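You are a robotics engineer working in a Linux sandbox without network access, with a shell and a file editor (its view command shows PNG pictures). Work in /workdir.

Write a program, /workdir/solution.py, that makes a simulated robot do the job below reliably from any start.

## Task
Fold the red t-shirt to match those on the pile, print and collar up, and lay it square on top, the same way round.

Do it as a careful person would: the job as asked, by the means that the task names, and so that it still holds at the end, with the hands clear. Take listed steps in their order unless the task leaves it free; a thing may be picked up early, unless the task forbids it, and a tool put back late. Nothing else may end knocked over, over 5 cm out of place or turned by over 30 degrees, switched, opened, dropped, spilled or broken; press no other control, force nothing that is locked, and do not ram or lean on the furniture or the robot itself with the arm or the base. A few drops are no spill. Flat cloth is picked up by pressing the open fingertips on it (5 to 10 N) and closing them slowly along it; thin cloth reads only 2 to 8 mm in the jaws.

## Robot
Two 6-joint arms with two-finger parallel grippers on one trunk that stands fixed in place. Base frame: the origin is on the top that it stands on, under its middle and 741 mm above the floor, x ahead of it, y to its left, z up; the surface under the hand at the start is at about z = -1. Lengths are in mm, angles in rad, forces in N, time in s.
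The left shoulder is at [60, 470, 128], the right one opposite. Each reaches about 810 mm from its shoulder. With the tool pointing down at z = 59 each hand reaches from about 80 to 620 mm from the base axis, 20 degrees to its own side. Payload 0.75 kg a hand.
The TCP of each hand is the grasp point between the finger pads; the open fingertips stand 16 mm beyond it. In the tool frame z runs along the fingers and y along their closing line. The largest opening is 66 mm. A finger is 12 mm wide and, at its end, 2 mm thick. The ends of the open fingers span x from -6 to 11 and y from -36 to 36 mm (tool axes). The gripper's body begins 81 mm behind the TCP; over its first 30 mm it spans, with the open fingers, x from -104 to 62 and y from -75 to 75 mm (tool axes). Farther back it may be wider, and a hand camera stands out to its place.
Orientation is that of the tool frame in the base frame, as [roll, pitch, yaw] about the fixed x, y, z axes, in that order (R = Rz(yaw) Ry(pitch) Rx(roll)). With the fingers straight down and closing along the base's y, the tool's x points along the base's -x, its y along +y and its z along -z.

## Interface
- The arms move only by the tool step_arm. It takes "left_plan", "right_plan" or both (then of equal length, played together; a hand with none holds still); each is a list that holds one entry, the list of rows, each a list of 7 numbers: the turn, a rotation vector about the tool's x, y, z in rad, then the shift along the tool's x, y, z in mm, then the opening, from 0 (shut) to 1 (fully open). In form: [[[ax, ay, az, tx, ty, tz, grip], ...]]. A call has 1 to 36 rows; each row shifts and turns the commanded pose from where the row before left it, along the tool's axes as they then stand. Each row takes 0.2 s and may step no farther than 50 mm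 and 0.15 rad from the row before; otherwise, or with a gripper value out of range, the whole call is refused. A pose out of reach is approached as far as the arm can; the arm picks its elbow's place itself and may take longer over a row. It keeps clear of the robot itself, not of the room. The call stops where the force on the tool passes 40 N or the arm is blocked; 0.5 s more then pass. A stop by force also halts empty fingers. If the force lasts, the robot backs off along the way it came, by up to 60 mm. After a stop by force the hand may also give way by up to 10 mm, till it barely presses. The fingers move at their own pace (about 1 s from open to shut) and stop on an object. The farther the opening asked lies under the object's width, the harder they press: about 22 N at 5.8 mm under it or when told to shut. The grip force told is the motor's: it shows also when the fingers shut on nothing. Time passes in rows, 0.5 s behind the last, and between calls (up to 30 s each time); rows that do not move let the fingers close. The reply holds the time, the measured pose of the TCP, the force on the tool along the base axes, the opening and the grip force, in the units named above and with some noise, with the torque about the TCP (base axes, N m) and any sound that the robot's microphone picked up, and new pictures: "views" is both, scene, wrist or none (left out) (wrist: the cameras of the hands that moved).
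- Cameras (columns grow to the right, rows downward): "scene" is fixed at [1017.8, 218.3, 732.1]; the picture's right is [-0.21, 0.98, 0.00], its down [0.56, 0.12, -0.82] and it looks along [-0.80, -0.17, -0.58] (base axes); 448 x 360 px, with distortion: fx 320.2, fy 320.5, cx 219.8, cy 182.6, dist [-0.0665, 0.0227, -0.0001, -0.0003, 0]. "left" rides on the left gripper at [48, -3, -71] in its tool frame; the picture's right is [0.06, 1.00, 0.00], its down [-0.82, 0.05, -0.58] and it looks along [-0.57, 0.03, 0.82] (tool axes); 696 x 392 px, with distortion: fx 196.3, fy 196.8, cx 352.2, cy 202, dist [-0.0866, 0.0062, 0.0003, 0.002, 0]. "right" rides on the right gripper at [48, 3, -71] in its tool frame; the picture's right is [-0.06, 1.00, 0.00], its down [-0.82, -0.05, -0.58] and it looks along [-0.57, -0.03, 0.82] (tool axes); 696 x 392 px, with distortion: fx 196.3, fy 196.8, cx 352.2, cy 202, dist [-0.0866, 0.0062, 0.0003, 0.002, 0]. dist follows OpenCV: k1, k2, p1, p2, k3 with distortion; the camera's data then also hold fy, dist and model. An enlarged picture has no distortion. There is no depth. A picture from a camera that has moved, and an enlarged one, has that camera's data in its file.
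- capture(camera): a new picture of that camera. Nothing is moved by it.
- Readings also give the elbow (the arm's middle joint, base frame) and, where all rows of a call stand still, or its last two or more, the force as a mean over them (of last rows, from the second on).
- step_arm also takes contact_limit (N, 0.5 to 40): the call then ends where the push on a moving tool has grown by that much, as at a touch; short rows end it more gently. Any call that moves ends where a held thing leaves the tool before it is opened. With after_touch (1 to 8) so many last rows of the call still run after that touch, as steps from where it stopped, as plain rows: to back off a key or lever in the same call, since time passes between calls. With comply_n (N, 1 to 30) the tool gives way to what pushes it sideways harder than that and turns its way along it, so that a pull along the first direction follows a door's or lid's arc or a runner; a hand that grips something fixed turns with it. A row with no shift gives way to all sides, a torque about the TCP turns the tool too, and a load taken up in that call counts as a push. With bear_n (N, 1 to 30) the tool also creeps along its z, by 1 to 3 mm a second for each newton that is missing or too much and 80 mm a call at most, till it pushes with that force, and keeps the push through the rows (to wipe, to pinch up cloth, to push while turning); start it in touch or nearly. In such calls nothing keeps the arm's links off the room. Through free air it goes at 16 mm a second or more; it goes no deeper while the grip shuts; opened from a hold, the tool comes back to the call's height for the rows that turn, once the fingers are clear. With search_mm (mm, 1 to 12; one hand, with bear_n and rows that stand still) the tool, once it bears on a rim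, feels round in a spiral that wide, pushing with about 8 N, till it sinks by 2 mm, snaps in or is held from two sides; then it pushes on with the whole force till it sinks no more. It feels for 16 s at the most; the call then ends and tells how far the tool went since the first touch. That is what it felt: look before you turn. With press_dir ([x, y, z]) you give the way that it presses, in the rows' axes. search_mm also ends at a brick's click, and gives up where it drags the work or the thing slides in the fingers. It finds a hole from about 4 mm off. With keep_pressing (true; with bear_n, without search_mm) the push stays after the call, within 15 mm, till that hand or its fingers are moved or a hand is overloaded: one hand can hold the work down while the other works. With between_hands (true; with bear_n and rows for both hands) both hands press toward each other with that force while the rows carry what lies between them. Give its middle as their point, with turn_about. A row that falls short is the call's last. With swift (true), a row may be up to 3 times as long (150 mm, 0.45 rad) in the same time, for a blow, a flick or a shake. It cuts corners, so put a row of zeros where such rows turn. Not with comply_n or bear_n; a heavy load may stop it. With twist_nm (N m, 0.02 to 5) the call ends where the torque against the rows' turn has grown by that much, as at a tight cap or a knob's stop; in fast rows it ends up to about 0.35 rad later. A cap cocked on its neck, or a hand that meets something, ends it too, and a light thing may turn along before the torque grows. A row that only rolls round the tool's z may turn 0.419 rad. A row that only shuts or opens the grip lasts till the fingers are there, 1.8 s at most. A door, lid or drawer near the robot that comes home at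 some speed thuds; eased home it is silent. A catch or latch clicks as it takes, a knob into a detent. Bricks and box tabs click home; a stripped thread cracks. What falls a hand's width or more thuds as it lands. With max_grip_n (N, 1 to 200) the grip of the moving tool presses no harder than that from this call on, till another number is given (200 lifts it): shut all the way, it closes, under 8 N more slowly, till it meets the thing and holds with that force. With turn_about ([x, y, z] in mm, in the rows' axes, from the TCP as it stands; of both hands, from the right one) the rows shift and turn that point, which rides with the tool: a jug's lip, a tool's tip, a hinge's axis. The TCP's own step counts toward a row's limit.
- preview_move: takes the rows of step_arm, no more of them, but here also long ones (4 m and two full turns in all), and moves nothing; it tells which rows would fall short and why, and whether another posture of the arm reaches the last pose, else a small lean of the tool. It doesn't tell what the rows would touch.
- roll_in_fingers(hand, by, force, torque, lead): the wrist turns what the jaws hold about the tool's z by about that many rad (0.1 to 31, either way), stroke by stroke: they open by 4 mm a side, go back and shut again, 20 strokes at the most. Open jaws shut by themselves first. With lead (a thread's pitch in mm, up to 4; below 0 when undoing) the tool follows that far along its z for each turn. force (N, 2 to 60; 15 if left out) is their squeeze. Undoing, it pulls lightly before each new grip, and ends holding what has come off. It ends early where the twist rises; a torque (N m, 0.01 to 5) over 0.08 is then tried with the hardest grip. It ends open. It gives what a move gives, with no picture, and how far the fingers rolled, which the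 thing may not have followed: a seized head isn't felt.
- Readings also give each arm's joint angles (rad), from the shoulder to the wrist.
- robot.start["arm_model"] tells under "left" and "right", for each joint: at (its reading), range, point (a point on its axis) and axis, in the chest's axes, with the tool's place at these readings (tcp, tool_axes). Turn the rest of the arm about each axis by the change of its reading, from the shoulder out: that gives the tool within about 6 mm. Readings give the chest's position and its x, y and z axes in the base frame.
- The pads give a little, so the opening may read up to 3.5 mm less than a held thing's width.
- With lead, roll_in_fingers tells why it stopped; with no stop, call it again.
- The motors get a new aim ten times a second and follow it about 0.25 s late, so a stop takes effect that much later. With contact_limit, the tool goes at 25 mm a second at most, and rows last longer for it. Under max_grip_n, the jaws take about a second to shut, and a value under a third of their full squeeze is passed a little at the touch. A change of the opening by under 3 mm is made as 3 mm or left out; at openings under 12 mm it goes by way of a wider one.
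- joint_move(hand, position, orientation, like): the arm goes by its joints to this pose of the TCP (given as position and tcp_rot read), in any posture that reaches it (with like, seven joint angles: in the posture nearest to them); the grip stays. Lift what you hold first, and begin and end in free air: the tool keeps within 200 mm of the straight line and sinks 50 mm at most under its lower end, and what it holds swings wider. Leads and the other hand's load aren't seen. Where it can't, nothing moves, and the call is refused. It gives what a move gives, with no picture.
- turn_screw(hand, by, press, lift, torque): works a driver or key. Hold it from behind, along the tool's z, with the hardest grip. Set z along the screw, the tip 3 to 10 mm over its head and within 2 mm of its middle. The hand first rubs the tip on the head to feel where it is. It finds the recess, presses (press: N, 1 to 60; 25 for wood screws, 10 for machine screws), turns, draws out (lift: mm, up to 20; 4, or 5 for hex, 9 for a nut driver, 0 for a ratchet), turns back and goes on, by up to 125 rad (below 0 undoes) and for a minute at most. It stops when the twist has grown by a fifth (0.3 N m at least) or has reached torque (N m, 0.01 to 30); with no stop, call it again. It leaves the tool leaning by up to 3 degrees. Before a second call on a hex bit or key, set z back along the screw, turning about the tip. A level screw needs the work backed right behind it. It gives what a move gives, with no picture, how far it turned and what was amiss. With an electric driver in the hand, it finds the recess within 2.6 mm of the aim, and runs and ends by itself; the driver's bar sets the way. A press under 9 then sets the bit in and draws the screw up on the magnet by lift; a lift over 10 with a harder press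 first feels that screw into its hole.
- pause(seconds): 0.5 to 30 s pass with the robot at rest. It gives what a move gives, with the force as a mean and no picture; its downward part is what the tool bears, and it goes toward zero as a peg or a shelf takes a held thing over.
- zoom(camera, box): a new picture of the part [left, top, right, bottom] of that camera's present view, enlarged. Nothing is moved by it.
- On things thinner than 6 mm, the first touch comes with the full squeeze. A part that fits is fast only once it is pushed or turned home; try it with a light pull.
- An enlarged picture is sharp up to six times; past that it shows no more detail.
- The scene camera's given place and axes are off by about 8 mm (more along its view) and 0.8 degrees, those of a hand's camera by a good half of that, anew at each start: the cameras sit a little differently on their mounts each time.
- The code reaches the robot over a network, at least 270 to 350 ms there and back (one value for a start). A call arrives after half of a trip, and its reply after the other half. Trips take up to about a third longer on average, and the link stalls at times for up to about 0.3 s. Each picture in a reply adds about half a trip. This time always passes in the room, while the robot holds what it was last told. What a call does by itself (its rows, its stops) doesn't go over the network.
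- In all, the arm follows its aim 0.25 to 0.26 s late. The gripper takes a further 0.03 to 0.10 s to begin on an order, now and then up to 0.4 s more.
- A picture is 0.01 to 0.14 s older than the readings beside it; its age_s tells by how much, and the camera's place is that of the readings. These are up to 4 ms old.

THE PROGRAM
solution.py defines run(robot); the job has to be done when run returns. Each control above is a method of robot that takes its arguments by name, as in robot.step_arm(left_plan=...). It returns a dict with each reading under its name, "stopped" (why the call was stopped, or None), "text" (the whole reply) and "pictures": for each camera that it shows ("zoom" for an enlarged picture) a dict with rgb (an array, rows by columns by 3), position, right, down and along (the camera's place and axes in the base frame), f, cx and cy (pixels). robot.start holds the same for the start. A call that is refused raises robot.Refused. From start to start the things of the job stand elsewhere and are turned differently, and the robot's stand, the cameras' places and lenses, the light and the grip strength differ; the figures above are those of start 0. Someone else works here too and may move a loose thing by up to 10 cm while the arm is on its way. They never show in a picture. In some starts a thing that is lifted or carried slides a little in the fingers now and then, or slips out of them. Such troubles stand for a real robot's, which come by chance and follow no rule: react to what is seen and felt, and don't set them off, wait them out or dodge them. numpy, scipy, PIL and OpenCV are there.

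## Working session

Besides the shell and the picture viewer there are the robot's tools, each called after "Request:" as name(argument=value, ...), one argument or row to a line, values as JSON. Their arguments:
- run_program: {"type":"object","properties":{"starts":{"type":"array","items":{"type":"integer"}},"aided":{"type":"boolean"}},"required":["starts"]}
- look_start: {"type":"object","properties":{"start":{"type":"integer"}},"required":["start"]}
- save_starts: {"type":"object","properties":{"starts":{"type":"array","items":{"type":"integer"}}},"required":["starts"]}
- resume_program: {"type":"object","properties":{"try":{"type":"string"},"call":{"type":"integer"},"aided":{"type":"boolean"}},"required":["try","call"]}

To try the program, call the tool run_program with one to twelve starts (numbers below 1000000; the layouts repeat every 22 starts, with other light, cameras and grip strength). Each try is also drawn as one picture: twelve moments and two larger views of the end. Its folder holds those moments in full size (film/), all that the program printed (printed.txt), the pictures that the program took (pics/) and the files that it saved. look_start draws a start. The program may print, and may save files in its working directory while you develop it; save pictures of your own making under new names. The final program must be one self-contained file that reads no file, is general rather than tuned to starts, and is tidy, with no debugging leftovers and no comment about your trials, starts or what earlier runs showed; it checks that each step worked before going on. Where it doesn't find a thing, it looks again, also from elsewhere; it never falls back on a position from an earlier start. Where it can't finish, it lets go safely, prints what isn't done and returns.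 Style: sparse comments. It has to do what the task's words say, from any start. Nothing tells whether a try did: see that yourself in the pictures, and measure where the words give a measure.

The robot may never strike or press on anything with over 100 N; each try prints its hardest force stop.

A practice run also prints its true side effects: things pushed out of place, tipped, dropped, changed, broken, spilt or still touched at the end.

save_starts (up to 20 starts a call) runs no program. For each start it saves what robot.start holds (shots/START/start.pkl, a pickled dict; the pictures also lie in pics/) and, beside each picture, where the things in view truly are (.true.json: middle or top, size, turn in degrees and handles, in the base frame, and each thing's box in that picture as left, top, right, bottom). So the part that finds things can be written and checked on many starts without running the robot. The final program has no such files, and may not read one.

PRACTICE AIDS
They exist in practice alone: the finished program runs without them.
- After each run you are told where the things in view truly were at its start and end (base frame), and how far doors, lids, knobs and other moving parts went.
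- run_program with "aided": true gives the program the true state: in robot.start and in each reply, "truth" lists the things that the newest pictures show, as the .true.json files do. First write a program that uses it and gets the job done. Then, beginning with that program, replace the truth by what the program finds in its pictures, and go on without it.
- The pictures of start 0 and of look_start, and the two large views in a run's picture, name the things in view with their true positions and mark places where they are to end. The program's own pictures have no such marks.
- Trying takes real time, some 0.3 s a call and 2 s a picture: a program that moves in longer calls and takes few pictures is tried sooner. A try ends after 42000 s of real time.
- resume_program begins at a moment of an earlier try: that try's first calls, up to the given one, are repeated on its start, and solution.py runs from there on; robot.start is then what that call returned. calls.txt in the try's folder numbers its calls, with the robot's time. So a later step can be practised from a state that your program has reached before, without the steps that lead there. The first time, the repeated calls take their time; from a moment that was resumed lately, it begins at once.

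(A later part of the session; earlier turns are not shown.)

```bash
cd /workdir && ls && ls src dev && wc -l src/* && cat src/a_arm.py
```

```text
dev
pics
runs
shots
solution.py
src
start0
dev:
ba.py
ba2.py
ba_006_start10.pkl
ba_006_start15.pkl
ba_006_start17.pkl
ba_006_start2.pkl
ba_006_start39.pkl
ba_006_start54.pkl
ba_006_start76.pkl
ba_006_start8.pkl
build.py
cache.pkl
cam.py
e1.py
e2.py
e3.py
e4.py
e5.py
env.py
fake.py
lib0.py
mont.py
show.py
t1.py
t2.py
t3.py
t4.py
t5.py
t6.py

src:
a_arm.py
b_see.py
c_work.py
d_job.py
z_dbg.py
  257 src/a_arm.py
  336 src/b_see.py
  185 src/c_work.py
  267 src/d_job.py
  110 src/z_dbg.py
 1155 total
"""Spread a crumpled t-shirt, fold it like those on the pile and lay it on top of them.

Lengths are in mm and angles in rad, in the base frame. A hand's state is the array
[x, y, z, yaw, lean x, lean y, opening] of its fingertips: they point down, turned by yaw, then tipped toward lean.
"""
import itertools

import cv2
import numpy as np
from scipy import ndimage
from scipy.optimize import minimize
from scipy.spatial.transform import Rotation
from scipy.stats import theilslopes

HANDS = ("left", "right")
SIDE = {"left": 1, "right": -1}
SHOULDER = {h: np.array([60.0, 470.0 * SIDE[h], 128.0]) for h in HANDS}
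UPPER_ARM, FOREARM, HAND, CRANK = 305.9, 300.0, 216.0, 0.196
STRETCHED = 598.0
JOINT_MIN = np.array([-3.0, -1.75, 0.08, -2.9, 0.2, -2.98])
JOINT_MAX = np.array([3.0, 1.2, 3.05, 2.9, 2.14, 2.98])
FINGERTIP, JAWS = 16.0, 66.0
DOWN = np.diag([-1.0, 1.0, -1.0])
HAND_BALLS = np.array([[0, 25, -26, 16], [0, -25, -26, 16], [0, 35, -71, 28], [0, -35, -71, 28],
                       [0, 50, -116, 32], [0, -50, -116, 32], [36, 0, -116, 30], [-72, 0, -121, 38],
                       [0, 0, -166, 45], [0, 0, -216, 42]], float)
POLE_BALLS = np.array([[0, 0, 20, 58]] + [[0, 0, z, 40 if z < 130 else 25] for z in range(70, 900, 30)], float)


class Setback(Exception):
    """A step did not work, and the shirt has to be looked at again."""


def wrap(angle):
    return (angle + np.pi) % (2 * np.pi) - np.pi


def heading(angle):
    return np.array([np.cos(angle), np.sin(angle)])


def angle_of(v):
    return np.arctan2(v[1], v[0])


def unit(v):
    return v / max(np.linalg.norm(v), 1e-9)


def rot_y(a):
    return np.array([[np.cos(a), 0, np.sin(a)], [0, 1, 0], [-np.sin(a), 0, np.cos(a)]])


def rot_z(a):
    return np.array([[np.cos(a), -np.sin(a), 0], [np.sin(a), np.cos(a), 0], [0, 0, 1]])


# ---------------------------------------------------------------- arm geometry

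def lean_matrix(lean):
    turn = rot_z(angle_of(lean))
    return turn @ rot_y(-np.hypot(*lean)) @ turn.T


def tool_axes(state):
    return lean_matrix(state[4:6]) @ rot_z(state[3]) @ DOWN


def bearing(hand, point):
    return angle_of(np.asarray(point[:2]) - SHOULDER[hand][:2])


def reach(hand, points):
    return np.linalg.norm(np.asarray(points)[..., :2] - SHOULDER[hand][:2], axis=-1)


def state_of(hand, point, axes, opening):
    lean = unit(axes[:2, 2]) * np.arccos(np.clip(-axes[2, 2], -1, 1))
    ahead = bearing(hand, point)
    yaw = ahead + wrap(angle_of((lean_matrix(lean).T @ axes @ DOWN)[:, 0]) - ahead)
    return np.array([*point, yaw, *lean, opening])


def forward(hand, q):
    """A point on each joint's axis, those axes, the fingertips and the tool's axes."""
    waist = rot_z(q[0])
    fore = waist @ rot_y(q[1] + q[2])
    tool = fore @ rot_z(q[3]) @ rot_y(q[4])
    elbow = SHOULDER[hand] + UPPER_ARM * (waist @ rot_y(q[1] + CRANK))[:, 2]
    wrist = elbow + FOREARM * fore[:, 2]
    points = np.array([SHOULDER[hand], SHOULDER[hand], elbow, wrist, wrist, wrist])
    axes = np.array([waist[:, 2], waist[:, 1], waist[:, 1], fore[:, 2], tool[:, 1], tool[:, 2]])
    return points, axes, wrist + HAND * tool[:, 2], tool @ rot_z(q[5])


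def inverse(hand, state, spare=0.0):
    """Joint angles for a state, or None. With spare = 1 they keep a little way from all limits."""
    tool = tool_axes(state)
    wrist = state[:3] - HAND * tool[:, 2] - SHOULDER[hand]
    span = np.linalg.norm(wrist)
    if not 90 < span < STRETCHED - 8 * spare or np.hypot(*wrist[:2]) < 50:
        return None
    line = np.arccos(wrist[2] / span)
    upper = line - np.arccos((UPPER_ARM ** 2 + span ** 2 - FOREARM ** 2) / (2 * UPPER_ARM * span))
    fore = line + np.arccos((FOREARM ** 2 + span ** 2 - UPPER_ARM ** 2) / (2 * FOREARM * span))
    m = (rot_z(angle_of(wrist)) @ rot_y(fore)).T @ tool
    q = np.array([angle_of(wrist), upper - CRANK, fore - upper + CRANK, angle_of(m[:, 2]),
                  np.arccos(np.clip(m[2, 2], -1, 1)), np.arctan2(m[2, 1], -m[2, 0])])
    return q if np.all((q > JOINT_MIN + 0.04 * spare) & (q < JOINT_MAX - 0.04 * spare)) else None


def reaching(hand, point, yaw, opening, lean=(0, 0)):
    """The state at a point that leans as wished, and away from the shoulder only as far as the arm needs."""
    ahead = bearing(hand, point)
    yaw = ahead + np.clip(yaw - ahead, -2.8, 2.8)
    for away in np.arange(0, 1.8, 0.04):
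        state = np.array([*point, yaw, *(lean + away * heading(ahead)), opening])
        if inverse(hand, state, 1) is not None:
            return state
    raise Setback(f"the {hand} hand cannot reach {np.round(point)}")


def shifted(state, by=(0, 0, 0), opening=None):
    return np.array([*(state[:3] + by), *state[3:6], state[6] if opening is None else opening])


def gap(a, b):
    return (np.linalg.norm(a[:, None, :3] - b[:, :3], axis=2) - a[:, None, 3] - b[:, 3]).min()


def arm_balls(hand, state, obstacles):
    """Balls that cover the hand and forearm, or None if they are out of reach or touch something."""
    q = inverse(hand, state)
    if q is None:
        return None
    joints = forward(hand, q)[0]
    tool = np.c_[state[:3] + HAND_BALLS[:, :3] @ tool_axes(state).T, HAND_BALLS[:, 3]]
    balls = np.r_[tool, np.c_[np.linspace(joints[2], joints[3], 8)[:-1], np.full(7, 38)]]
    own = np.r_[np.c_[np.linspace(joints[1], joints[2], 6), [55, 35, 30, 30, 30, 35]],
                [[*SHOULDER[hand][:2], 35, 85]]]
    clear = min(gap(balls, obstacles), gap(tool, own), (tool[4:, 2] - tool[4:, 3]).min())
    return balls if clear > 5 else None


def joint_readings(hand, reply):
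    mirror = -SIDE[hand]
    return np.delete(reply[hand + "_joint angles"], 2) * [mirror, 1, 1, mirror, 1, mirror]


def read_pose(hand, reply):
    axes = Rotation.from_euler("xyz", reply[hand + "_tcp_rot"]).as_matrix()
    return reply[hand + "_position"] + FINGERTIP * axes[:, 2], axes


def joint_effect(hand, q, point):
    """Shift of a point on the tool, and turn of the tool, for a small turn of each joint (6 x 6)."""
    points, axes = forward(hand, q)[:2]
    return np.c_[np.cross(axes, point - points), axes].T


class Arms:
    """Moves the hands through true states, allowing for the joints' zero offsets."""

    def __init__(self, robot):
        self.robot = robot
        self.reply = robot.start
        self.offsets = {h: np.zeros(6) for h in HANDS}
        self.obstacles = POLE_BALLS
        self.aim, self.state = {}, {}
        for h in HANDS:
            self.restart(h, min(self.width(h) / JAWS, 1.0))

    def width(self, hand):
        return self.reply[hand + "_gripper_width"]

    def true_state(self, hand, pose, opening):
        error = joint_effect(hand, joint_readings(hand, self.reply), pose[0]) @ self.offsets[hand]
        return state_of(hand, pose[0] + error[:3], Rotation.from_rotvec(error[3:]).as_matrix() @ pose[1], opening)

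    def measured(self, hand):
        return self.true_state(hand, read_pose(hand, self.reply), self.state[hand][6])

    def restart(self, hand, opening):
        self.aim[hand] = read_pose(hand, self.reply)
        self.state[hand] = self.true_state(hand, self.aim[hand], opening)

    def set_offsets(self, offsets):
        self.offsets = offsets
        self.state = {h: self.true_state(h, self.aim[h], self.state[h][6]) for h in HANDS}

    def path(self, stops, step=46.0, turn=0.135, start=None):
        """States of both hands, row by row. A stop may give its own "step" or its least number of "rows"."""
        rows = [dict(start or self.state)]
        for stop in stops:
            first = rows[-1]
            change = {h: stop.get(h, first[h]) - first[h] for h in HANDS}
            need = [max(np.linalg.norm(d[:3]) / stop.get("step", step), self.swing(first[h], d) / turn)
                    for h, d in change.items()]
            count = max(int(np.ceil(max(need))), stop.get("rows", 1))
            rows += [{h: first[h] + change[h] * (i + 1) / count for h in HANDS} for i in range(count)]
        return rows[1:]

    @staticmethod
    def swing(state, change):
        axes = np.array([tool_axes(state + change * k) for k in np.linspace(0, 1, 7)])
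        return 6 * Rotation.from_matrix(axes[:-1].transpose(0, 2, 1) @ axes[1:]).magnitude().max()

    def fits(self, states):
        balls = [arm_balls(h, states[h], self.obstacles) for h in HANDS if h in states]
        return all(b is not None for b in balls) and (len(balls) < 2 or gap(*balls) > 12)

    def is_free(self, stops, start=None):
        return all(self.fits(stop) for stop in stops) and all(self.fits(row) for row in self.path(stops, start=start))

    def command(self, hand, state):
        q = inverse(hand, state)
        error = joint_effect(hand, joint_readings(hand, self.reply) if q is None else q, state[:3]) @ self.offsets[hand]
        return state[:3] - error[:3], Rotation.from_rotvec(-error[3:]).as_matrix() @ tool_axes(state)

    def run(self, stops, **options):
        """Plays the stops, and returns why the robot ended them early, or None."""
        hands = [h for h in HANDS if any(h in stop for stop in stops)]
        rows = self.path(stops, 140.0, 0.4) if options.get("swift") else self.path(stops)
        for first in range(0, len(rows), 36):
            plans = {h + "_plan": [[]] for h in hands}
            aim = dict(self.aim)
            for row in rows[first:first + 36]:
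                for h in hands:
                    (p0, r0), (p1, r1) = aim[h], self.command(h, row[h])
                    shift = r0.T @ (p1 - p0 - FINGERTIP * (r1 - r0)[:, 2])
                    numbers = [*Rotation.from_matrix(r0.T @ r1).as_rotvec(), *shift, np.clip(row[h][6], 0, 1)]
                    plans[h + "_plan"][0].append([float(n) for n in numbers])
                    aim[h] = p1, r1
            more = {"views": "none"} if first + 36 < len(rows) else {}
            self.reply = self.robot.step_arm(**plans, **{**options, **more})
            self.aim, self.state = aim, dict(row)
            dbg_move(self, hands, len(rows))  #D
            why = self.reply["stopped"] or ("out of reach" if "out of reach" in self.reply["text"] else None)
            if why:
                for h in hands:
                    self.restart(h, min(self.width(h) / JAWS, 1.0) if self.width(h) > 18 else 0.0)
                return why
        return None

    def move(self, *stops, **options):
        why = self.run(stops, **options)
        if why:
            raise Setback(f"a move ended early: {why}")

    def travel(self, goal, **options):
        """Takes empty hands to their goals by the first of a few simple routes that is free."""
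        single = [{h: s} for h, s in goal.items()]
        back = {h: reaching(h, [300, 330 * SIDE[h], 260], s[3], s[6]) for h, s in goal.items()}
        routes = [[goal], single, single[::-1]] + [[{**goal, h: s}, goal] for h, s in back.items()] + [[back, goal]]
        self.move(*next((r for r in routes if self.is_free(r)), routes[-1]), **options)
```

```bash
cd /workdir && cat src/b_see.py
```

```text
# ---------------------------------------------------------------- pictures

CELL = 2.5
CORNER = np.array([-150.0, -780.0])
GRID = CORNER + CELL * np.stack(np.indices((360, 625)), axis=-1)


def disc(radius):
    size = 2 * int(round(radius / CELL)) + 1
    return cv2.getStructuringElement(cv2.MORPH_ELLIPSE, (size, size))


def morph(mask, operation, radius):
    return cv2.morphologyEx(mask.astype(np.uint8), operation, disc(radius)) > 0


def area(mask):
    return mask.sum() * CELL ** 2


def sample(image, points):
    """Values of a map of the table at points."""
    cells = np.moveaxis((np.atleast_2d(points) - CORNER) / CELL, -1, 0)
    return ndimage.map_coordinates(np.asarray(image, np.float32), cells, order=1, mode="nearest")


def depth_in(mask):
    """Distance to the mask's border: above zero inside, below zero outside."""
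    inner, outer = (cv2.distanceTransform(m.astype(np.uint8), cv2.DIST_L2, 5) for m in (mask, ~mask))
    return CELL * np.where(mask, inner - 0.5, 0.5 - outer)


def blobs(mask, least_area):
    labels, count = ndimage.label(mask)
    areas = np.bincount(labels.ravel(), minlength=count + 1)[1:] * CELL ** 2
    return [labels == i + 1 for i in np.argsort(-areas) if areas[i] > least_area]


def outline(mask):
    contours = cv2.findContours(mask.astype(np.uint8), cv2.RETR_EXTERNAL, cv2.CHAIN_APPROX_NONE)[0]
    return CORNER + CELL * max(contours, key=len)[:, 0, ::-1]


class View:
    """One picture, sorted into kinds of pixels, with the camera's place."""

    def __init__(self, camera, reply):
        self.data = data = reply["pictures"][camera]
        self.camera = camera
        self.given = np.array(data["position"], float), np.stack([data[k] for k in ("right", "down", "along")], axis=1)
        self.position, self.axes = self.given

        # How the camera's pose depends on the 30 errors: joints and camera mount of each hand, scene camera.
        self.effect = np.zeros((6, 30))
        if camera in HANDS:
            first = 12 * HANDS.index(camera)
            self.effect[:, first:first + 6] = joint_effect(camera, joint_readings(camera, reply), self.position)
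            self.effect[:, first + 6:first + 12] = np.kron(np.eye(2), read_pose(camera, reply)[1])
        else:
            self.effect[:, 24:] = np.eye(6)

        rgb = np.asarray(data["rgb"], np.float32)
        red, green, blue = cv2.split(np.log(cv2.GaussianBlur(rgb, (0, 0), 0.8) + 8))
        redness = red - green - 0.6 * (green - blue)
        self.grey = np.log(rgb.mean(axis=2) + 5)
        self.yellow = green - blue
        self.cloth = self.ink = dyed = morph((redness > 0.33) & (red > np.log(42)), cv2.MORPH_OPEN, CELL)
        if dyed.any():
            pale = ~dyed & (green > np.median(green[dyed]) + 0.35) & (green - blue < np.median((green - blue)[dyed]) + 0.04)
            between, patches = morph(dyed, cv2.MORPH_CLOSE, 14 * CELL), ndimage.label(pale)[0]
            enclosed = np.bincount(patches.ravel(), between.ravel()) > 0.3 * np.bincount(patches.ravel())
            self.ink = pale & (between | enclosed[patches])
            self.cloth = ndimage.binary_fill_holes(morph(dyed | self.ink, cv2.MORPH_CLOSE, CELL))
        warm = cv2.GaussianBlur(red - blue, (0, 0), 1.3) > 0.25
        self.wood = morph(warm & (abs(redness - 0.03) < 0.15) & (red > np.log(55)), cv2.MORPH_CLOSE, CELL) & ~self.cloth
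        dark = morph((red < np.log(85)) & (red - blue < 0.22), cv2.MORPH_OPEN, CELL)
        dark |= morph((red < np.log(62)) & ~dyed, cv2.MORPH_OPEN, 3 * CELL)
        self.clear = ~morph(dark, cv2.MORPH_DILATE, 3 * CELL)

    def correct(self, errors):
        change = self.effect @ errors
        self.position = self.given[0] + change[:3]
        self.axes = Rotation.from_rotvec(change[3:]).as_matrix() @ self.given[1]
        return self

    def pixels(self, points):
        local = (points - self.position) @ self.axes
        x, y = (local[..., i] / np.maximum(local[..., 2], 1e-3) for i in (0, 1))
        k1, k2, p1, p2, k3 = self.data["dist"]
        r2 = np.minimum(x * x + y * y, 9)
        scale = 1 + r2 * (k1 + r2 * (k2 + r2 * k3))
        u = self.data["cx"] + self.data["f"] * (x * scale + 2 * p1 * x * y + p2 * (r2 + 2 * x * x))
        v = self.data["cy"] + self.data["fy"] * (y * scale + 2 * p2 * x * y + p1 * (r2 + 2 * y * y))
        return [np.where(r2 < 9, w, -99).astype(np.float32) for w in (u, v)]

    def from_above(self, height, *layers):
        """Layers of the picture as maps of a level plane, and last how steeply each cell is seen."""
        points = np.dstack([GRID, np.full(GRID.shape[:2], height)])
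        u, v = self.pixels(points)
        steep = (self.position[2] - height) / np.linalg.norm(points - self.position, axis=2)
        return [cv2.remap(layer.astype(np.float32), u, v, cv2.INTER_LINEAR) for layer in layers] + [steep]


# ---------------------------------------------------------------- calibration on the table's grain

def grain(view, height):
    grey, wood, steep = view.from_above(height, view.grey, morph(view.wood, cv2.MORPH_ERODE, 2 * CELL))
    seen = morph((wood > 0.99) & (steep > 0.5), cv2.MORPH_ERODE, 8).astype(np.float32)
    fine, coarse = (cv2.GaussianBlur(grey * seen, (0, 0), s) / (cv2.GaussianBlur(seen, (0, 0), s) + 1e-6)
                    for s in (0.8, 5))
    return np.clip(fine - coarse, -0.12, 0.12) * seen, seen


def match_grain(one, other, search, half=16):
    """Yields a place in one map, the same place in the other, and a weight matrix for their difference."""
    shared = cv2.blur(one[1] * other[1], (2 * half, 2 * half))[half:-half:20, half:-half:20]
    padded = np.pad(other[0], search)
    for i, j in 20 * np.argwhere(shared > 0.8):
        size = 2 * (half + search)
        score = cv2.matchTemplate(padded[i:i + size, j:j + size], one[0][i:i + 2 * half, j:j + 2 * half],
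                                  cv2.TM_CCORR_NORMED)
        a, b = np.unravel_index(score.argmax(), score.shape)
        if not 0.5 < score[a, b] < 0.999 or min(a, b) < 1 or max(a, b) >= 2 * search:
            continue
        s = score[a - 1:a + 2, b - 1:b + 2].astype(float)
        mixed = (s[0, 2] + s[2, 0] - s[0, 0] - s[2, 2]) / 4
        curve = np.array([[2 * s[1, 1] - s[0, 1] - s[2, 1], mixed], [mixed, 2 * s[1, 1] - s[1, 0] - s[1, 2]]])
        if np.linalg.eigvalsh(curve)[0] > 2e-3:
            fine = np.linalg.solve(curve, [(s[2, 1] - s[0, 1]) / 2, (s[1, 2] - s[1, 0]) / 2]).clip(-1, 1)
            place = GRID[i + half, j + half]
            yield place, place + CELL * (fine + [a, b] - search), np.linalg.cholesky(curve / (1.05 - s[1, 1])).T


def ground_points(views, index, rays, height):
    """Where rays meet the table, and how that changes with the 30 errors and the table's height."""
    origin = np.array([v.position for v in views])[index]
    way = np.einsum("nij,nj->ni", np.array([v.axes for v in views])[index], rays)
    way *= ((height - origin[:, 2]) / way[:, 2])[:, None]
    shift = np.dstack([np.tile(np.eye(2), (len(way), 1, 1)), -way[:, :2] / way[:, 2:]])
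    turn = shift @ np.stack([np.cross(e, way) for e in np.eye(3)], axis=-1)
    slope = np.dstack([shift, turn]) @ np.array([v.effect for v in views])[index]
    return (origin + way)[:, :2], np.dstack([slope, -shift[:, :, 2]])


def calibrate(views):
    """The errors of joints and cameras, and the table's height, with which all views of the grain agree."""
    spread = np.array(([0.02] * 3 + [0.035] * 3 + [3.5] * 3 + [0.006] * 3) * 2 + [8] * 3 + [0.012] * 3 + [4.0])
    expected = np.r_[np.zeros(30), -4.0]
    x = expected.copy()
    for search, tolerances in ((22, (30, 20, 10, 10, 5, 5, 3, 3, 2)), (9, (4, 3, 2, 1, 1)), (4, (1, 1, 0.7, 0.7))):
        maps = [grain(v, x[30]) for v in views]
        found = [(a, b, (np.r_[p, x[30]] - views[a].position) @ views[a].axes,
                  (np.r_[q, x[30]] - views[b].position) @ views[b].axes, weight)
                 for a, b in itertools.combinations(range(len(views)), 2)
                 for p, q, weight in match_grain(maps[a], maps[b], search)]
        if len(found) < 100:
            break
        a, b, rays_a, rays_b, weights = (np.array(column) for column in zip(*found))
        for tolerance in tolerances:
            (p, dp), (q, dq) = ground_points(views, a, rays_a, x[30]), ground_points(views, b, rays_b, x[30])
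            miss = np.einsum("nij,nj->ni", weights, p - q)
            trust = 0.15 / np.sqrt(1 + (miss ** 2).sum(axis=1) / tolerance ** 2)
            slope = (weights @ (dp - dq) * trust[:, None, None]).reshape(-1, 31)
            x -= np.linalg.solve(slope.T @ slope + np.diag(spread ** -2),
                                 slope.T @ (miss * trust[:, None]).ravel() + (x - expected) / spread ** 2)
            for v in views:
                v.correct(x[:30])
        dbg("calibration", len(found), np.percentile(np.linalg.norm(p - q, axis=1), [25, 50, 75]).round(1), x[30].round(1))  #D
    return x[:30], x[30]


# ---------------------------------------------------------------- what lies on the table

def cloth_map(views, height):
    """Cells of a level plane that no view shows to be free of cloth, and how much print each shows."""
    red, bare, white, seen = (np.zeros(GRID.shape[:2], np.float32) for _ in range(4))
    for v in views:
        inside, ink, clear, steep = v.from_above(height, v.cloth, v.ink, v.clear)
        weight = (clear > 0.99) * np.clip((steep - 0.35) / 0.3, 0, 1)
        red += weight * (inside > 0.5)
        bare += weight * (inside <= 0.5)
        white += weight * ink
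        seen += weight
    cloth = morph((red > 0.2) & (bare < 0.7) & (bare < 0.5 * red), cv2.MORPH_OPEN, CELL)
    cloth = ndimage.binary_fill_holes(morph(cloth, cv2.MORPH_CLOSE, 2 * CELL))
    return cloth, white / (seen + 1e-6)


class Box:
    """A rectangle on the table. Its "up" points to the collar; own coordinates are (across, up)."""

    def __init__(self, centre, angle, width=0.0, length=0.0):
        self.centre, self.angle, self.width, self.length = np.array(centre, float), angle, width, length
        self.up, self.across = heading(angle), heading(angle - np.pi / 2)

    def place(self, own):
        return self.centre + np.asarray(own) @ [self.across, self.up]

    def own(self, points):
        return (points - self.centre) @ np.transpose([self.across, self.up])

    def distance(self, points):
        beyond = abs(self.own(points)) - [self.width / 2, self.length / 2]
        return np.linalg.norm(np.maximum(beyond, 0), axis=-1) + np.minimum(beyond.max(axis=-1), 0)


def find_table(views, height):
    """The rectangle that holds the most of the table's colour and the least of any other."""
    votes, weights = np.zeros((2, *GRID.shape[:2]), np.float32)
    middle = Box([280, 0], 0, 700, 300).distance(GRID) < 0
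    for hand in HANDS:
        maps = [v.from_above(height, v.yellow, v.clear & ~v.cloth) for v in views if v.camera == hand]
        maps = [(yellow, (clear > 0.99) * (steep > 0.45) * steep ** 2) for yellow, clear, steep in maps]
        usual = np.median(np.concatenate([yellow[middle & (weight > 0)] for yellow, weight in maps]))
        for yellow, weight in maps:
            votes += weight * np.clip(0.17 - abs(yellow - usual), -0.05, 0.05)
            weights += weight
    votes = (votes / (weights + 0.1) - 0.002).ravel()
    fits = []
    for angle in np.radians(np.arange(-30, 31)):
        frame = Box([0, 0], angle)
        across, ahead = (frame.own(GRID).reshape(-1, 2) // 5).astype(int).T
        front, right, left = (np.cumsum(np.bincount(index[part], votes[part])) for index, part in (
            (ahead, (ahead > 35) & (abs(across) < 100)), (across, (ahead > 35) & (ahead < 90) & (across > 0)),
            (-across, (ahead > 35) & (ahead < 90) & (across < 0))))
        low, high = 5 * np.array([-left.argmax(), -10]), 5 * np.array([right.argmax() + 1, front.argmax() + 1])
        fits.append(Box(frame.place((low + high) / 2), angle, *(high - low)))
    return max(fits, key=lambda box: votes[((box.distance(GRID) < 0) & (GRID[..., 0] > 175)).ravel()].sum())


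def fit_box(mask, rough_angle):
    """The rectangle whose sides run along most of a mask's outline."""
    edge = outline(mask)
    best = None
    for angle in rough_angle + np.radians(np.arange(-40, 41)):
        frame = Box(edge.mean(axis=0), angle)
        own = frame.own(edge)
        bounds = np.percentile(own, [10, 90], axis=0).ravel()
        values = own[:, [0, 1, 0, 1]]
        for _ in range(2):
            nearest = abs(values - bounds).argmin(axis=1)
            bounds = np.array([np.median(values[nearest == k, k]) if (nearest == k).any() else bounds[k] for k in range(4)])
        cost = np.log1p((abs(values - bounds).min(axis=1) / 6) ** 2).mean()
        if best is None or cost < best[0]:
            best = cost, Box(frame.place((bounds[:2] + bounds[2:]) / 2), angle, *(bounds[2:] - bounds[:2] + CELL))
    return best[1]


def print_height(views, region, table):
    """The height at which the views agree best on the print inside a region."""
    def agreement(height):
        points = np.c_[GRID[region], np.full(region.sum(), height)][None, :30000]
        ink, seen = np.array([cv2.remap(np.dstack([v.ink, v.clear]).astype(np.float32), *v.pixels(points), cv2.INTER_LINEAR)[0]
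                              for v in views if v.ink.any()]).transpose(2, 0, 1)
        return np.triu(ink @ ink.T, 1).sum() / (np.triu(ink @ seen.T + seen @ ink.T, 1).sum() + 1)
    return max(table + np.arange(4, 100, 2), key=agreement) if any(v.ink.any() for v in views) else table


def folded_top(views, blob, table):
    """The top face of what lies folded in a blob, with its height and print, or None if it shows no print."""
    near = morph(blob, cv2.MORPH_DILATE, 15)
    height = print_height(views, depth_in(blob) > 0.3 * depth_in(blob).max(), table)
    ink = (cloth_map(views, height)[1] > 0.4) & near
    faces = blobs(cloth_map(views, height - 6)[0] & near, 15000)
    if area(ink) < 3000 or not faces:
        return None
    middle = GRID[ink].mean(axis=0)
    box = fit_box(faces[0], angle_of(GRID[faces[0]].mean(axis=0) - middle))
    box.height, box.mask, box.ink = height, faces[0], ink
    return box


def tips(mask):
    """Corners that stick out of a mask, as (point, outward direction, share of a disc there that is cloth)."""
    edge = outline(mask)
    kernel = disc(45).astype(np.float32)
    share = sample(cv2.filter2D(mask.astype(np.float32), -1, kernel / kernel.sum()), edge)
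    inside = GRID[mask]
    found = []
    for i in np.argsort(share):
        if share[i] < 0.42 and all(np.linalg.norm(edge[i] - t[0]) > 70 for t in found):
            near = inside[np.linalg.norm(inside - edge[i], axis=1) < 45]
            found.append((edge[i], unit(edge[i] - near.mean(axis=0)), share[i]))
    return found


class Flank:
    """One side of a spread shirt. Own coordinates run from its hem corner: (outward, toward the collar)."""

    def __init__(self, corner, angle, handed):
        self.corner, self.angle, self.handed = np.array(corner, float), angle, handed
        self.up, self.out = heading(angle), heading(angle + handed * np.pi / 2)

    def place(self, own):
        return self.corner + np.asarray(own) @ [self.out, self.up]

    def own(self, points):
        return (points - self.corner) @ np.transpose([self.out, self.up])


def fit_flank(depth, rough):
    """Fits the hem and the side seam near a hem corner, and notes how well they run along the outline."""
    steps = np.arange(20, 200, 10.0)
    edges = np.r_[np.outer(steps, [0, 1]), np.outer(steps, [-1.3, 0])]

    def moved(x):
        return Flank(rough.corner + x[:2], rough.angle + x[2] / 150, rough.handed)

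    best = minimize(lambda x: np.log1p((sample(depth, moved(x).place(edges)) / 5) ** 2).mean(), np.zeros(3),
                    method="Nelder-Mead", options={"initial_simplex": 12 * np.eye(4, 3), "xatol": 0.3, "fatol": 0.01})
    flank = moved(best.x)
    flank.misfit = np.percentile(abs(sample(depth, flank.place(edges))).reshape(2, -1), 80, axis=1).max()
    return flank


def flanks(mask):
    """All sides of a mask that show a hem corner, a straight seam and a sleeve beyond it."""
    depth, found = depth_in(mask), []
    for (point, outward, _), handed in itertools.product(tips(mask), (1, -1)):
        flank = fit_flank(depth, Flank(point, angle_of(outward) - handed * 0.75 * np.pi, handed))
        out, up = flank.own(GRID[mask]).T
        lower, middle, sleeve = (up > 30) & (up < 130), abs(out + 140) < 60, out > 22
        if flank.misfit < 9 and lower.any() and middle.any() and area(sleeve) > 700:
            flank.width, flank.length = -np.percentile(out[lower], 1), np.percentile(up[middle], 99.5)
            if 245 < flank.width < 385 and 200 < np.median(up[sleeve]) < 430 and flank.length > 220:
                found.append(flank)
    return found


def edge_near(mask, point):
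    """The point of a mask's outline that is nearest to a point, and the outward direction there."""
    edge = ndimage.gaussian_filter1d(outline(mask), 4, axis=0, mode="wrap")
    i = np.linalg.norm(edge - point, axis=1).argmin()
    normal = heading(angle_of(edge[(i + 4) % len(edge)] - edge[i - 4]) + np.pi / 2)
    before, behind = sample(depth_in(mask), [edge[i] + 6 * normal, edge[i] - 6 * normal])
    return edge[i], normal if before < behind else -normal
```

```bash
cd /workdir && cat src/c_work.py
```

```text
# ---------------------------------------------------------------- looking and handling

# Poses of the left hand as x, y, z, yaw and lean; the right hand mirrors them.
SURVEY = [(250, 440, 270, 0, 0), (250, 300, 280, -0.7, 0), (350, 200, 400, 0, 0.6), (330, 150, 190, 0, 0),
          (330, 150, 190, 1.6, 0), (330, 400, 190, 1.6, 0), (250, 300, 280, 1.05, 0), (490, 320, 190, 0, 0)]
OVERVIEW = [(420, 280, 280, 0, 0), (210, 280, 290, 0, 0), (300, 200, 410, 2.1, 0.6)]
HOVER = 125.0


class Grip:
    """A place to pinch and the direction in which the fingers close, which may be missed by leeway.

    The finger on that side is set lower by tilt, and the hand turns by turn once it holds the cloth.
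    """

    def __init__(self, point, closing, leeway, opening, tilt=0.0, turn=0.0):
        self.point, self.closing, self.leeway = point, closing, leeway
        self.opening, self.tilt, self.turn = opening, tilt, turn


class Bench:
    """The arms, and what they know of the table, the pile and the shirt."""

    def __init__(self, robot):
        self.robot, self.arms = robot, Arms(robot)
        self.errors, self.level = np.zeros(30), -4.0
        self.pile = self.mask = None
        self.yaws = {}

    def pictures(self):
        return [View(c, self.arms.reply).correct(self.errors) for c in self.arms.reply["pictures"]]

    def tour(self, poses):
        views = []
        for x, y, z, yaw, lean in poses:
            points = {h: [x, y * SIDE[h], z] for h in HANDS}
            self.arms.travel({h: np.array([*p, yaw * SIDE[h], *lean * heading(bearing(h, p)), 1]) for h, p in points.items()},
                             views="both" if (x, y, z, yaw, lean) == poses[-1] else "wrist")
            views += self.pictures()
        return views

    def survey(self):
        views = self.tour(SURVEY + OVERVIEW)
        self.errors, self.level = calibrate(views)
        self.arms.set_offsets({"left": self.errors[:6], "right": self.errors[12:18]})
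        self.table = find_table(views, self.level)
        dbg_keep("calibration", (self.errors, self.level, vars(self.table)))  #D
        self.interpret(views)
        self.feel_table()

    def feel_table(self):
        """Sets the fingertips gently on a bare spot, to learn at what height each hand reads the table."""
        spots = {}
        for h in HANDS:
            ring = SHOULDER[h][:2] + np.concatenate([r * heading(np.linspace(-1.5, 1.5, 41)).T for r in (290, 350, 410)])
            room = np.min([self.room(ring), -sample(depth_in(self.mask), ring), 190 - abs(ring[:, 1] * SIDE[h] - 330) / 1.5], axis=0)
            spots[h] = np.array([*ring[room.argmax()], self.level, 0, 0, 0, 0.6])
        self.arms.travel(self.over(spots, HOVER))
        self.arms.run([{h: shifted(s, (0, 0, 14)) for h, s in spots.items()} | {"step": 25},
                       {h: shifted(s, (0, 0, -12)) for h, s in spots.items()} | {"step": 1.5}], contact_limit=25)
        felt = {h: np.clip(self.arms.measured(h)[2], self.level - 9, self.level + 3) for h in HANDS}
        dbg("felt", {h: round(z - self.level, 1) for h, z in felt.items()})  #D
        self.floor = np.mean(list(felt.values()))
        self.arms.move(self.over(spots, HOVER))

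    def look(self):
        self.interpret(self.tour(OVERVIEW))

    def interpret(self, views):
        self.views = views
        cloth, self.ink = cloth_map(views, self.level + 6)
        for blob in blobs(cloth, 30000):
            top = folded_top(views, blob, self.level) if area(blob) < 90000 else None
            if top and top.height > self.level + 25:
                self.set_pile(top)
        if self.pile is None:
            raise Setback("no pile in view")
        rest = blobs(morph(cloth & (self.pile.distance(GRID) > 12), cv2.MORPH_OPEN, 8), 12000)
        if not rest:
            raise Setback("no shirt in view")
        self.mask = rest[0]
        dbg("look", _n[0], "area", area(self.mask), "pile", self.pile.centre.round(), np.degrees(self.pile.angle).round(), round(self.pile.width), round(self.pile.length), round(self.pile.height - self.level))  #D
        dbg_map("look", views, self.level + 6, [self.mask], [self.pile, self.table], [t[0] for t in tips(self.mask)])  #D

    def set_pile(self, pile):
        self.pile = pile
        steps = np.linspace(-0.45, 0.45, 6)
        spots = pile.place(np.array(list(itertools.product(steps * pile.width, steps * pile.length))))
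        self.arms.obstacles = np.r_[POLE_BALLS, [[*p, pile.height - 30, 28] for p in spots]]

    def room(self, points):
        """How far points lie from the table's edge, the pile and the robot."""
        return np.min([-self.table.distance(points), self.pile.distance(points) - 20,
                       np.linalg.norm(points, axis=-1) - 60, *(reach(h, points) - 95 for h in HANDS)], axis=0)

    def pinches(self, hand, grip):
        """States that set both fingertips down at a grip, each with a cost."""
        ahead = bearing(hand, grip.point)
        for turn in np.radians(np.arange(0, 360, 15)):
            skew = wrap(2 * turn) / 2
            yaw = ahead + wrap(grip.closing + np.pi / 2 + turn - ahead)
            away = heading(yaw) * np.sign(np.cos(yaw - ahead) * (reach(hand, grip.point) - 350))
            for lean in np.arange(0, 0.85, 0.05) if abs(skew) <= grip.leeway else ():
                tilt = lean * away - grip.tilt * heading(grip.closing + skew)
                state = np.array([*grip.point, self.floor, yaw, *tilt, grip.opening])
                if inverse(hand, shifted(state, (0, 0, 22)), 1) is not None and self.arms.fits({hand: state}):
                    yield 0.6 * abs(skew) / max(grip.leeway, 0.1) + 2 * lean, state
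                    break

    def holding(self, points, yaws, lean=(0, 0), **pace):
        """A stop for shut hands, with heights above the table."""
        leans = lean if isinstance(lean, dict) else dict.fromkeys(points, lean)
        return {h: reaching(h, [*p[:2], min(p[2] + self.floor, 235 + 1.3 * reach(h, p))], yaws[h], 0, leans[h])
                for h, p in points.items()} | pace

    def plan(self, grips, *legs, dearest=4.0):
        """The cheapest pinch from which the hands can follow the stops that the legs give for their yaws, or None."""
        options = []
        for combination in itertools.product(*(list(self.pinches(h, g)) for h, g in grips.items())):
            states = {h: state for h, (_, state) in zip(grips, combination)}
            outward = [SIDE[h] * (s[3] + grips[h].turn) for h, s in states.items()]
            twist = sum(max(abs(a + 0.9) - 2.6, 0) + 0.05 * abs(a - 1.2) for a in outward)
            options.append((sum(cost for cost, _ in combination) + twist, states))
        idle = {h: self.aside(h) for h in HANDS if h not in grips}
        why = []  #D
        for cost, states in [o for o in sorted(options, key=lambda o: o[0]) if o[0] < dearest and self.arms.fits(idle | o[1])][:25]:
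            yaws = {h: s[3] + grips[h].turn for h, s in states.items()}
            try:
                stops = [self.over(states, 25)] + [stop for leg in legs for stop in leg(yaws)]
                if self.arms.is_free([self.over(states, HOVER)], idle | states) and self.arms.is_free(stops, idle | states):
                    dbg("plan", round(cost, 2), len(why), why[:1], {h: s.round(2).tolist() for h, s in states.items()})  #D
                    return states
                why.append(dbg_why(self.arms, stops, idle | states))  #D
            except Setback as e:  #D
                why.append(str(e))  #D
            except Setback:
                pass
        dbg("no plan", len(options), why[:3])  #D
        return None

    @staticmethod
    def aside(hand):
        return reaching(hand, [260, 480 * SIDE[hand], 290], 0, 1)

    @staticmethod
    def over(states, height, opening=None):
        return {h: reaching(h, s[:3] + (0, 0, height), s[3], s[6] if opening is None else opening, s[4:6])
                for h, s in states.items()}

    def check_unmoved(self, views):
        """Neither the shirt nor the pile may be missing where they were last seen."""
        for name, mask, height in (("shirt", self.mask, self.level + 6), ("pile", self.pile.mask, self.pile.height - 6)):
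            maps = [v.from_above(height, v.wood & v.clear) for v in views]
            bare = np.any([(wood > 0.9) & (steep > 0.5) for wood, steep in maps], axis=0)
            dbg("unmoved", name, area(bare & (depth_in(mask) > 14)))  #D
            if area(bare & (depth_in(mask) > 14)) > 600:
                raise Setback(f"the {name} has been moved")

    def pinch(self, states, grips):
        arms = self.arms
        arms.travel({h: self.aside(h) for h in HANDS} | self.over(states, HOVER), views="both")
        dbg_map("hover", self.pictures(), self.level + 6, [self.mask], [s[:2] + np.outer([-1, 1], 33 * s[6] * heading(s[3] + np.pi / 2)) for s in states.values()])  #D
        self.check_unmoved(self.pictures())
        above = {h: shifted(s, (0, 0, np.sin(grips[h].tilt) * s[6] * JAWS / 2 + 14)) for h, s in states.items()}
        arms.move(self.over(states, 45), above | {"step": 16})
        down = {}
        for h, s in above.items():
            lag = arms.state[h] - arms.measured(h)
            down[h] = shifted(s, (*0.7 * lag[:2].clip(-8, 8), -17 - 7 * (reach(h, s) / 600) ** 2))
        self.yaws = {h: s[3] + grips[h].turn for h, s in states.items()}
        self.carry(down | {"rows": 6}, {h: shifted(s, opening=0) for h, s in down.items()}, self.over(states, 25, 0))

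    def carry(self, *stops, **options):
        options["views"] = "both"  #D
        self.arms.move(*stops, **options)
        for h in self.yaws:
            if self.arms.width(h) < 0.6:
                raise Setback(f"the {h} hand holds no cloth")

    def let_go(self):
        """Opens the fingers and draws them out along their length."""
        opened = {h: shifted(self.arms.state[h], opening=0.45) for h in self.yaws}
        self.yaws = {}
        out = {h: reaching(h, s[:3] - 40 * tool_axes(s)[:, 2], s[3], s[6], s[4:6]) for h, s in opened.items()}
        self.arms.move(opened, out | {"step": 20}, self.over(out, HOVER - 40))
```

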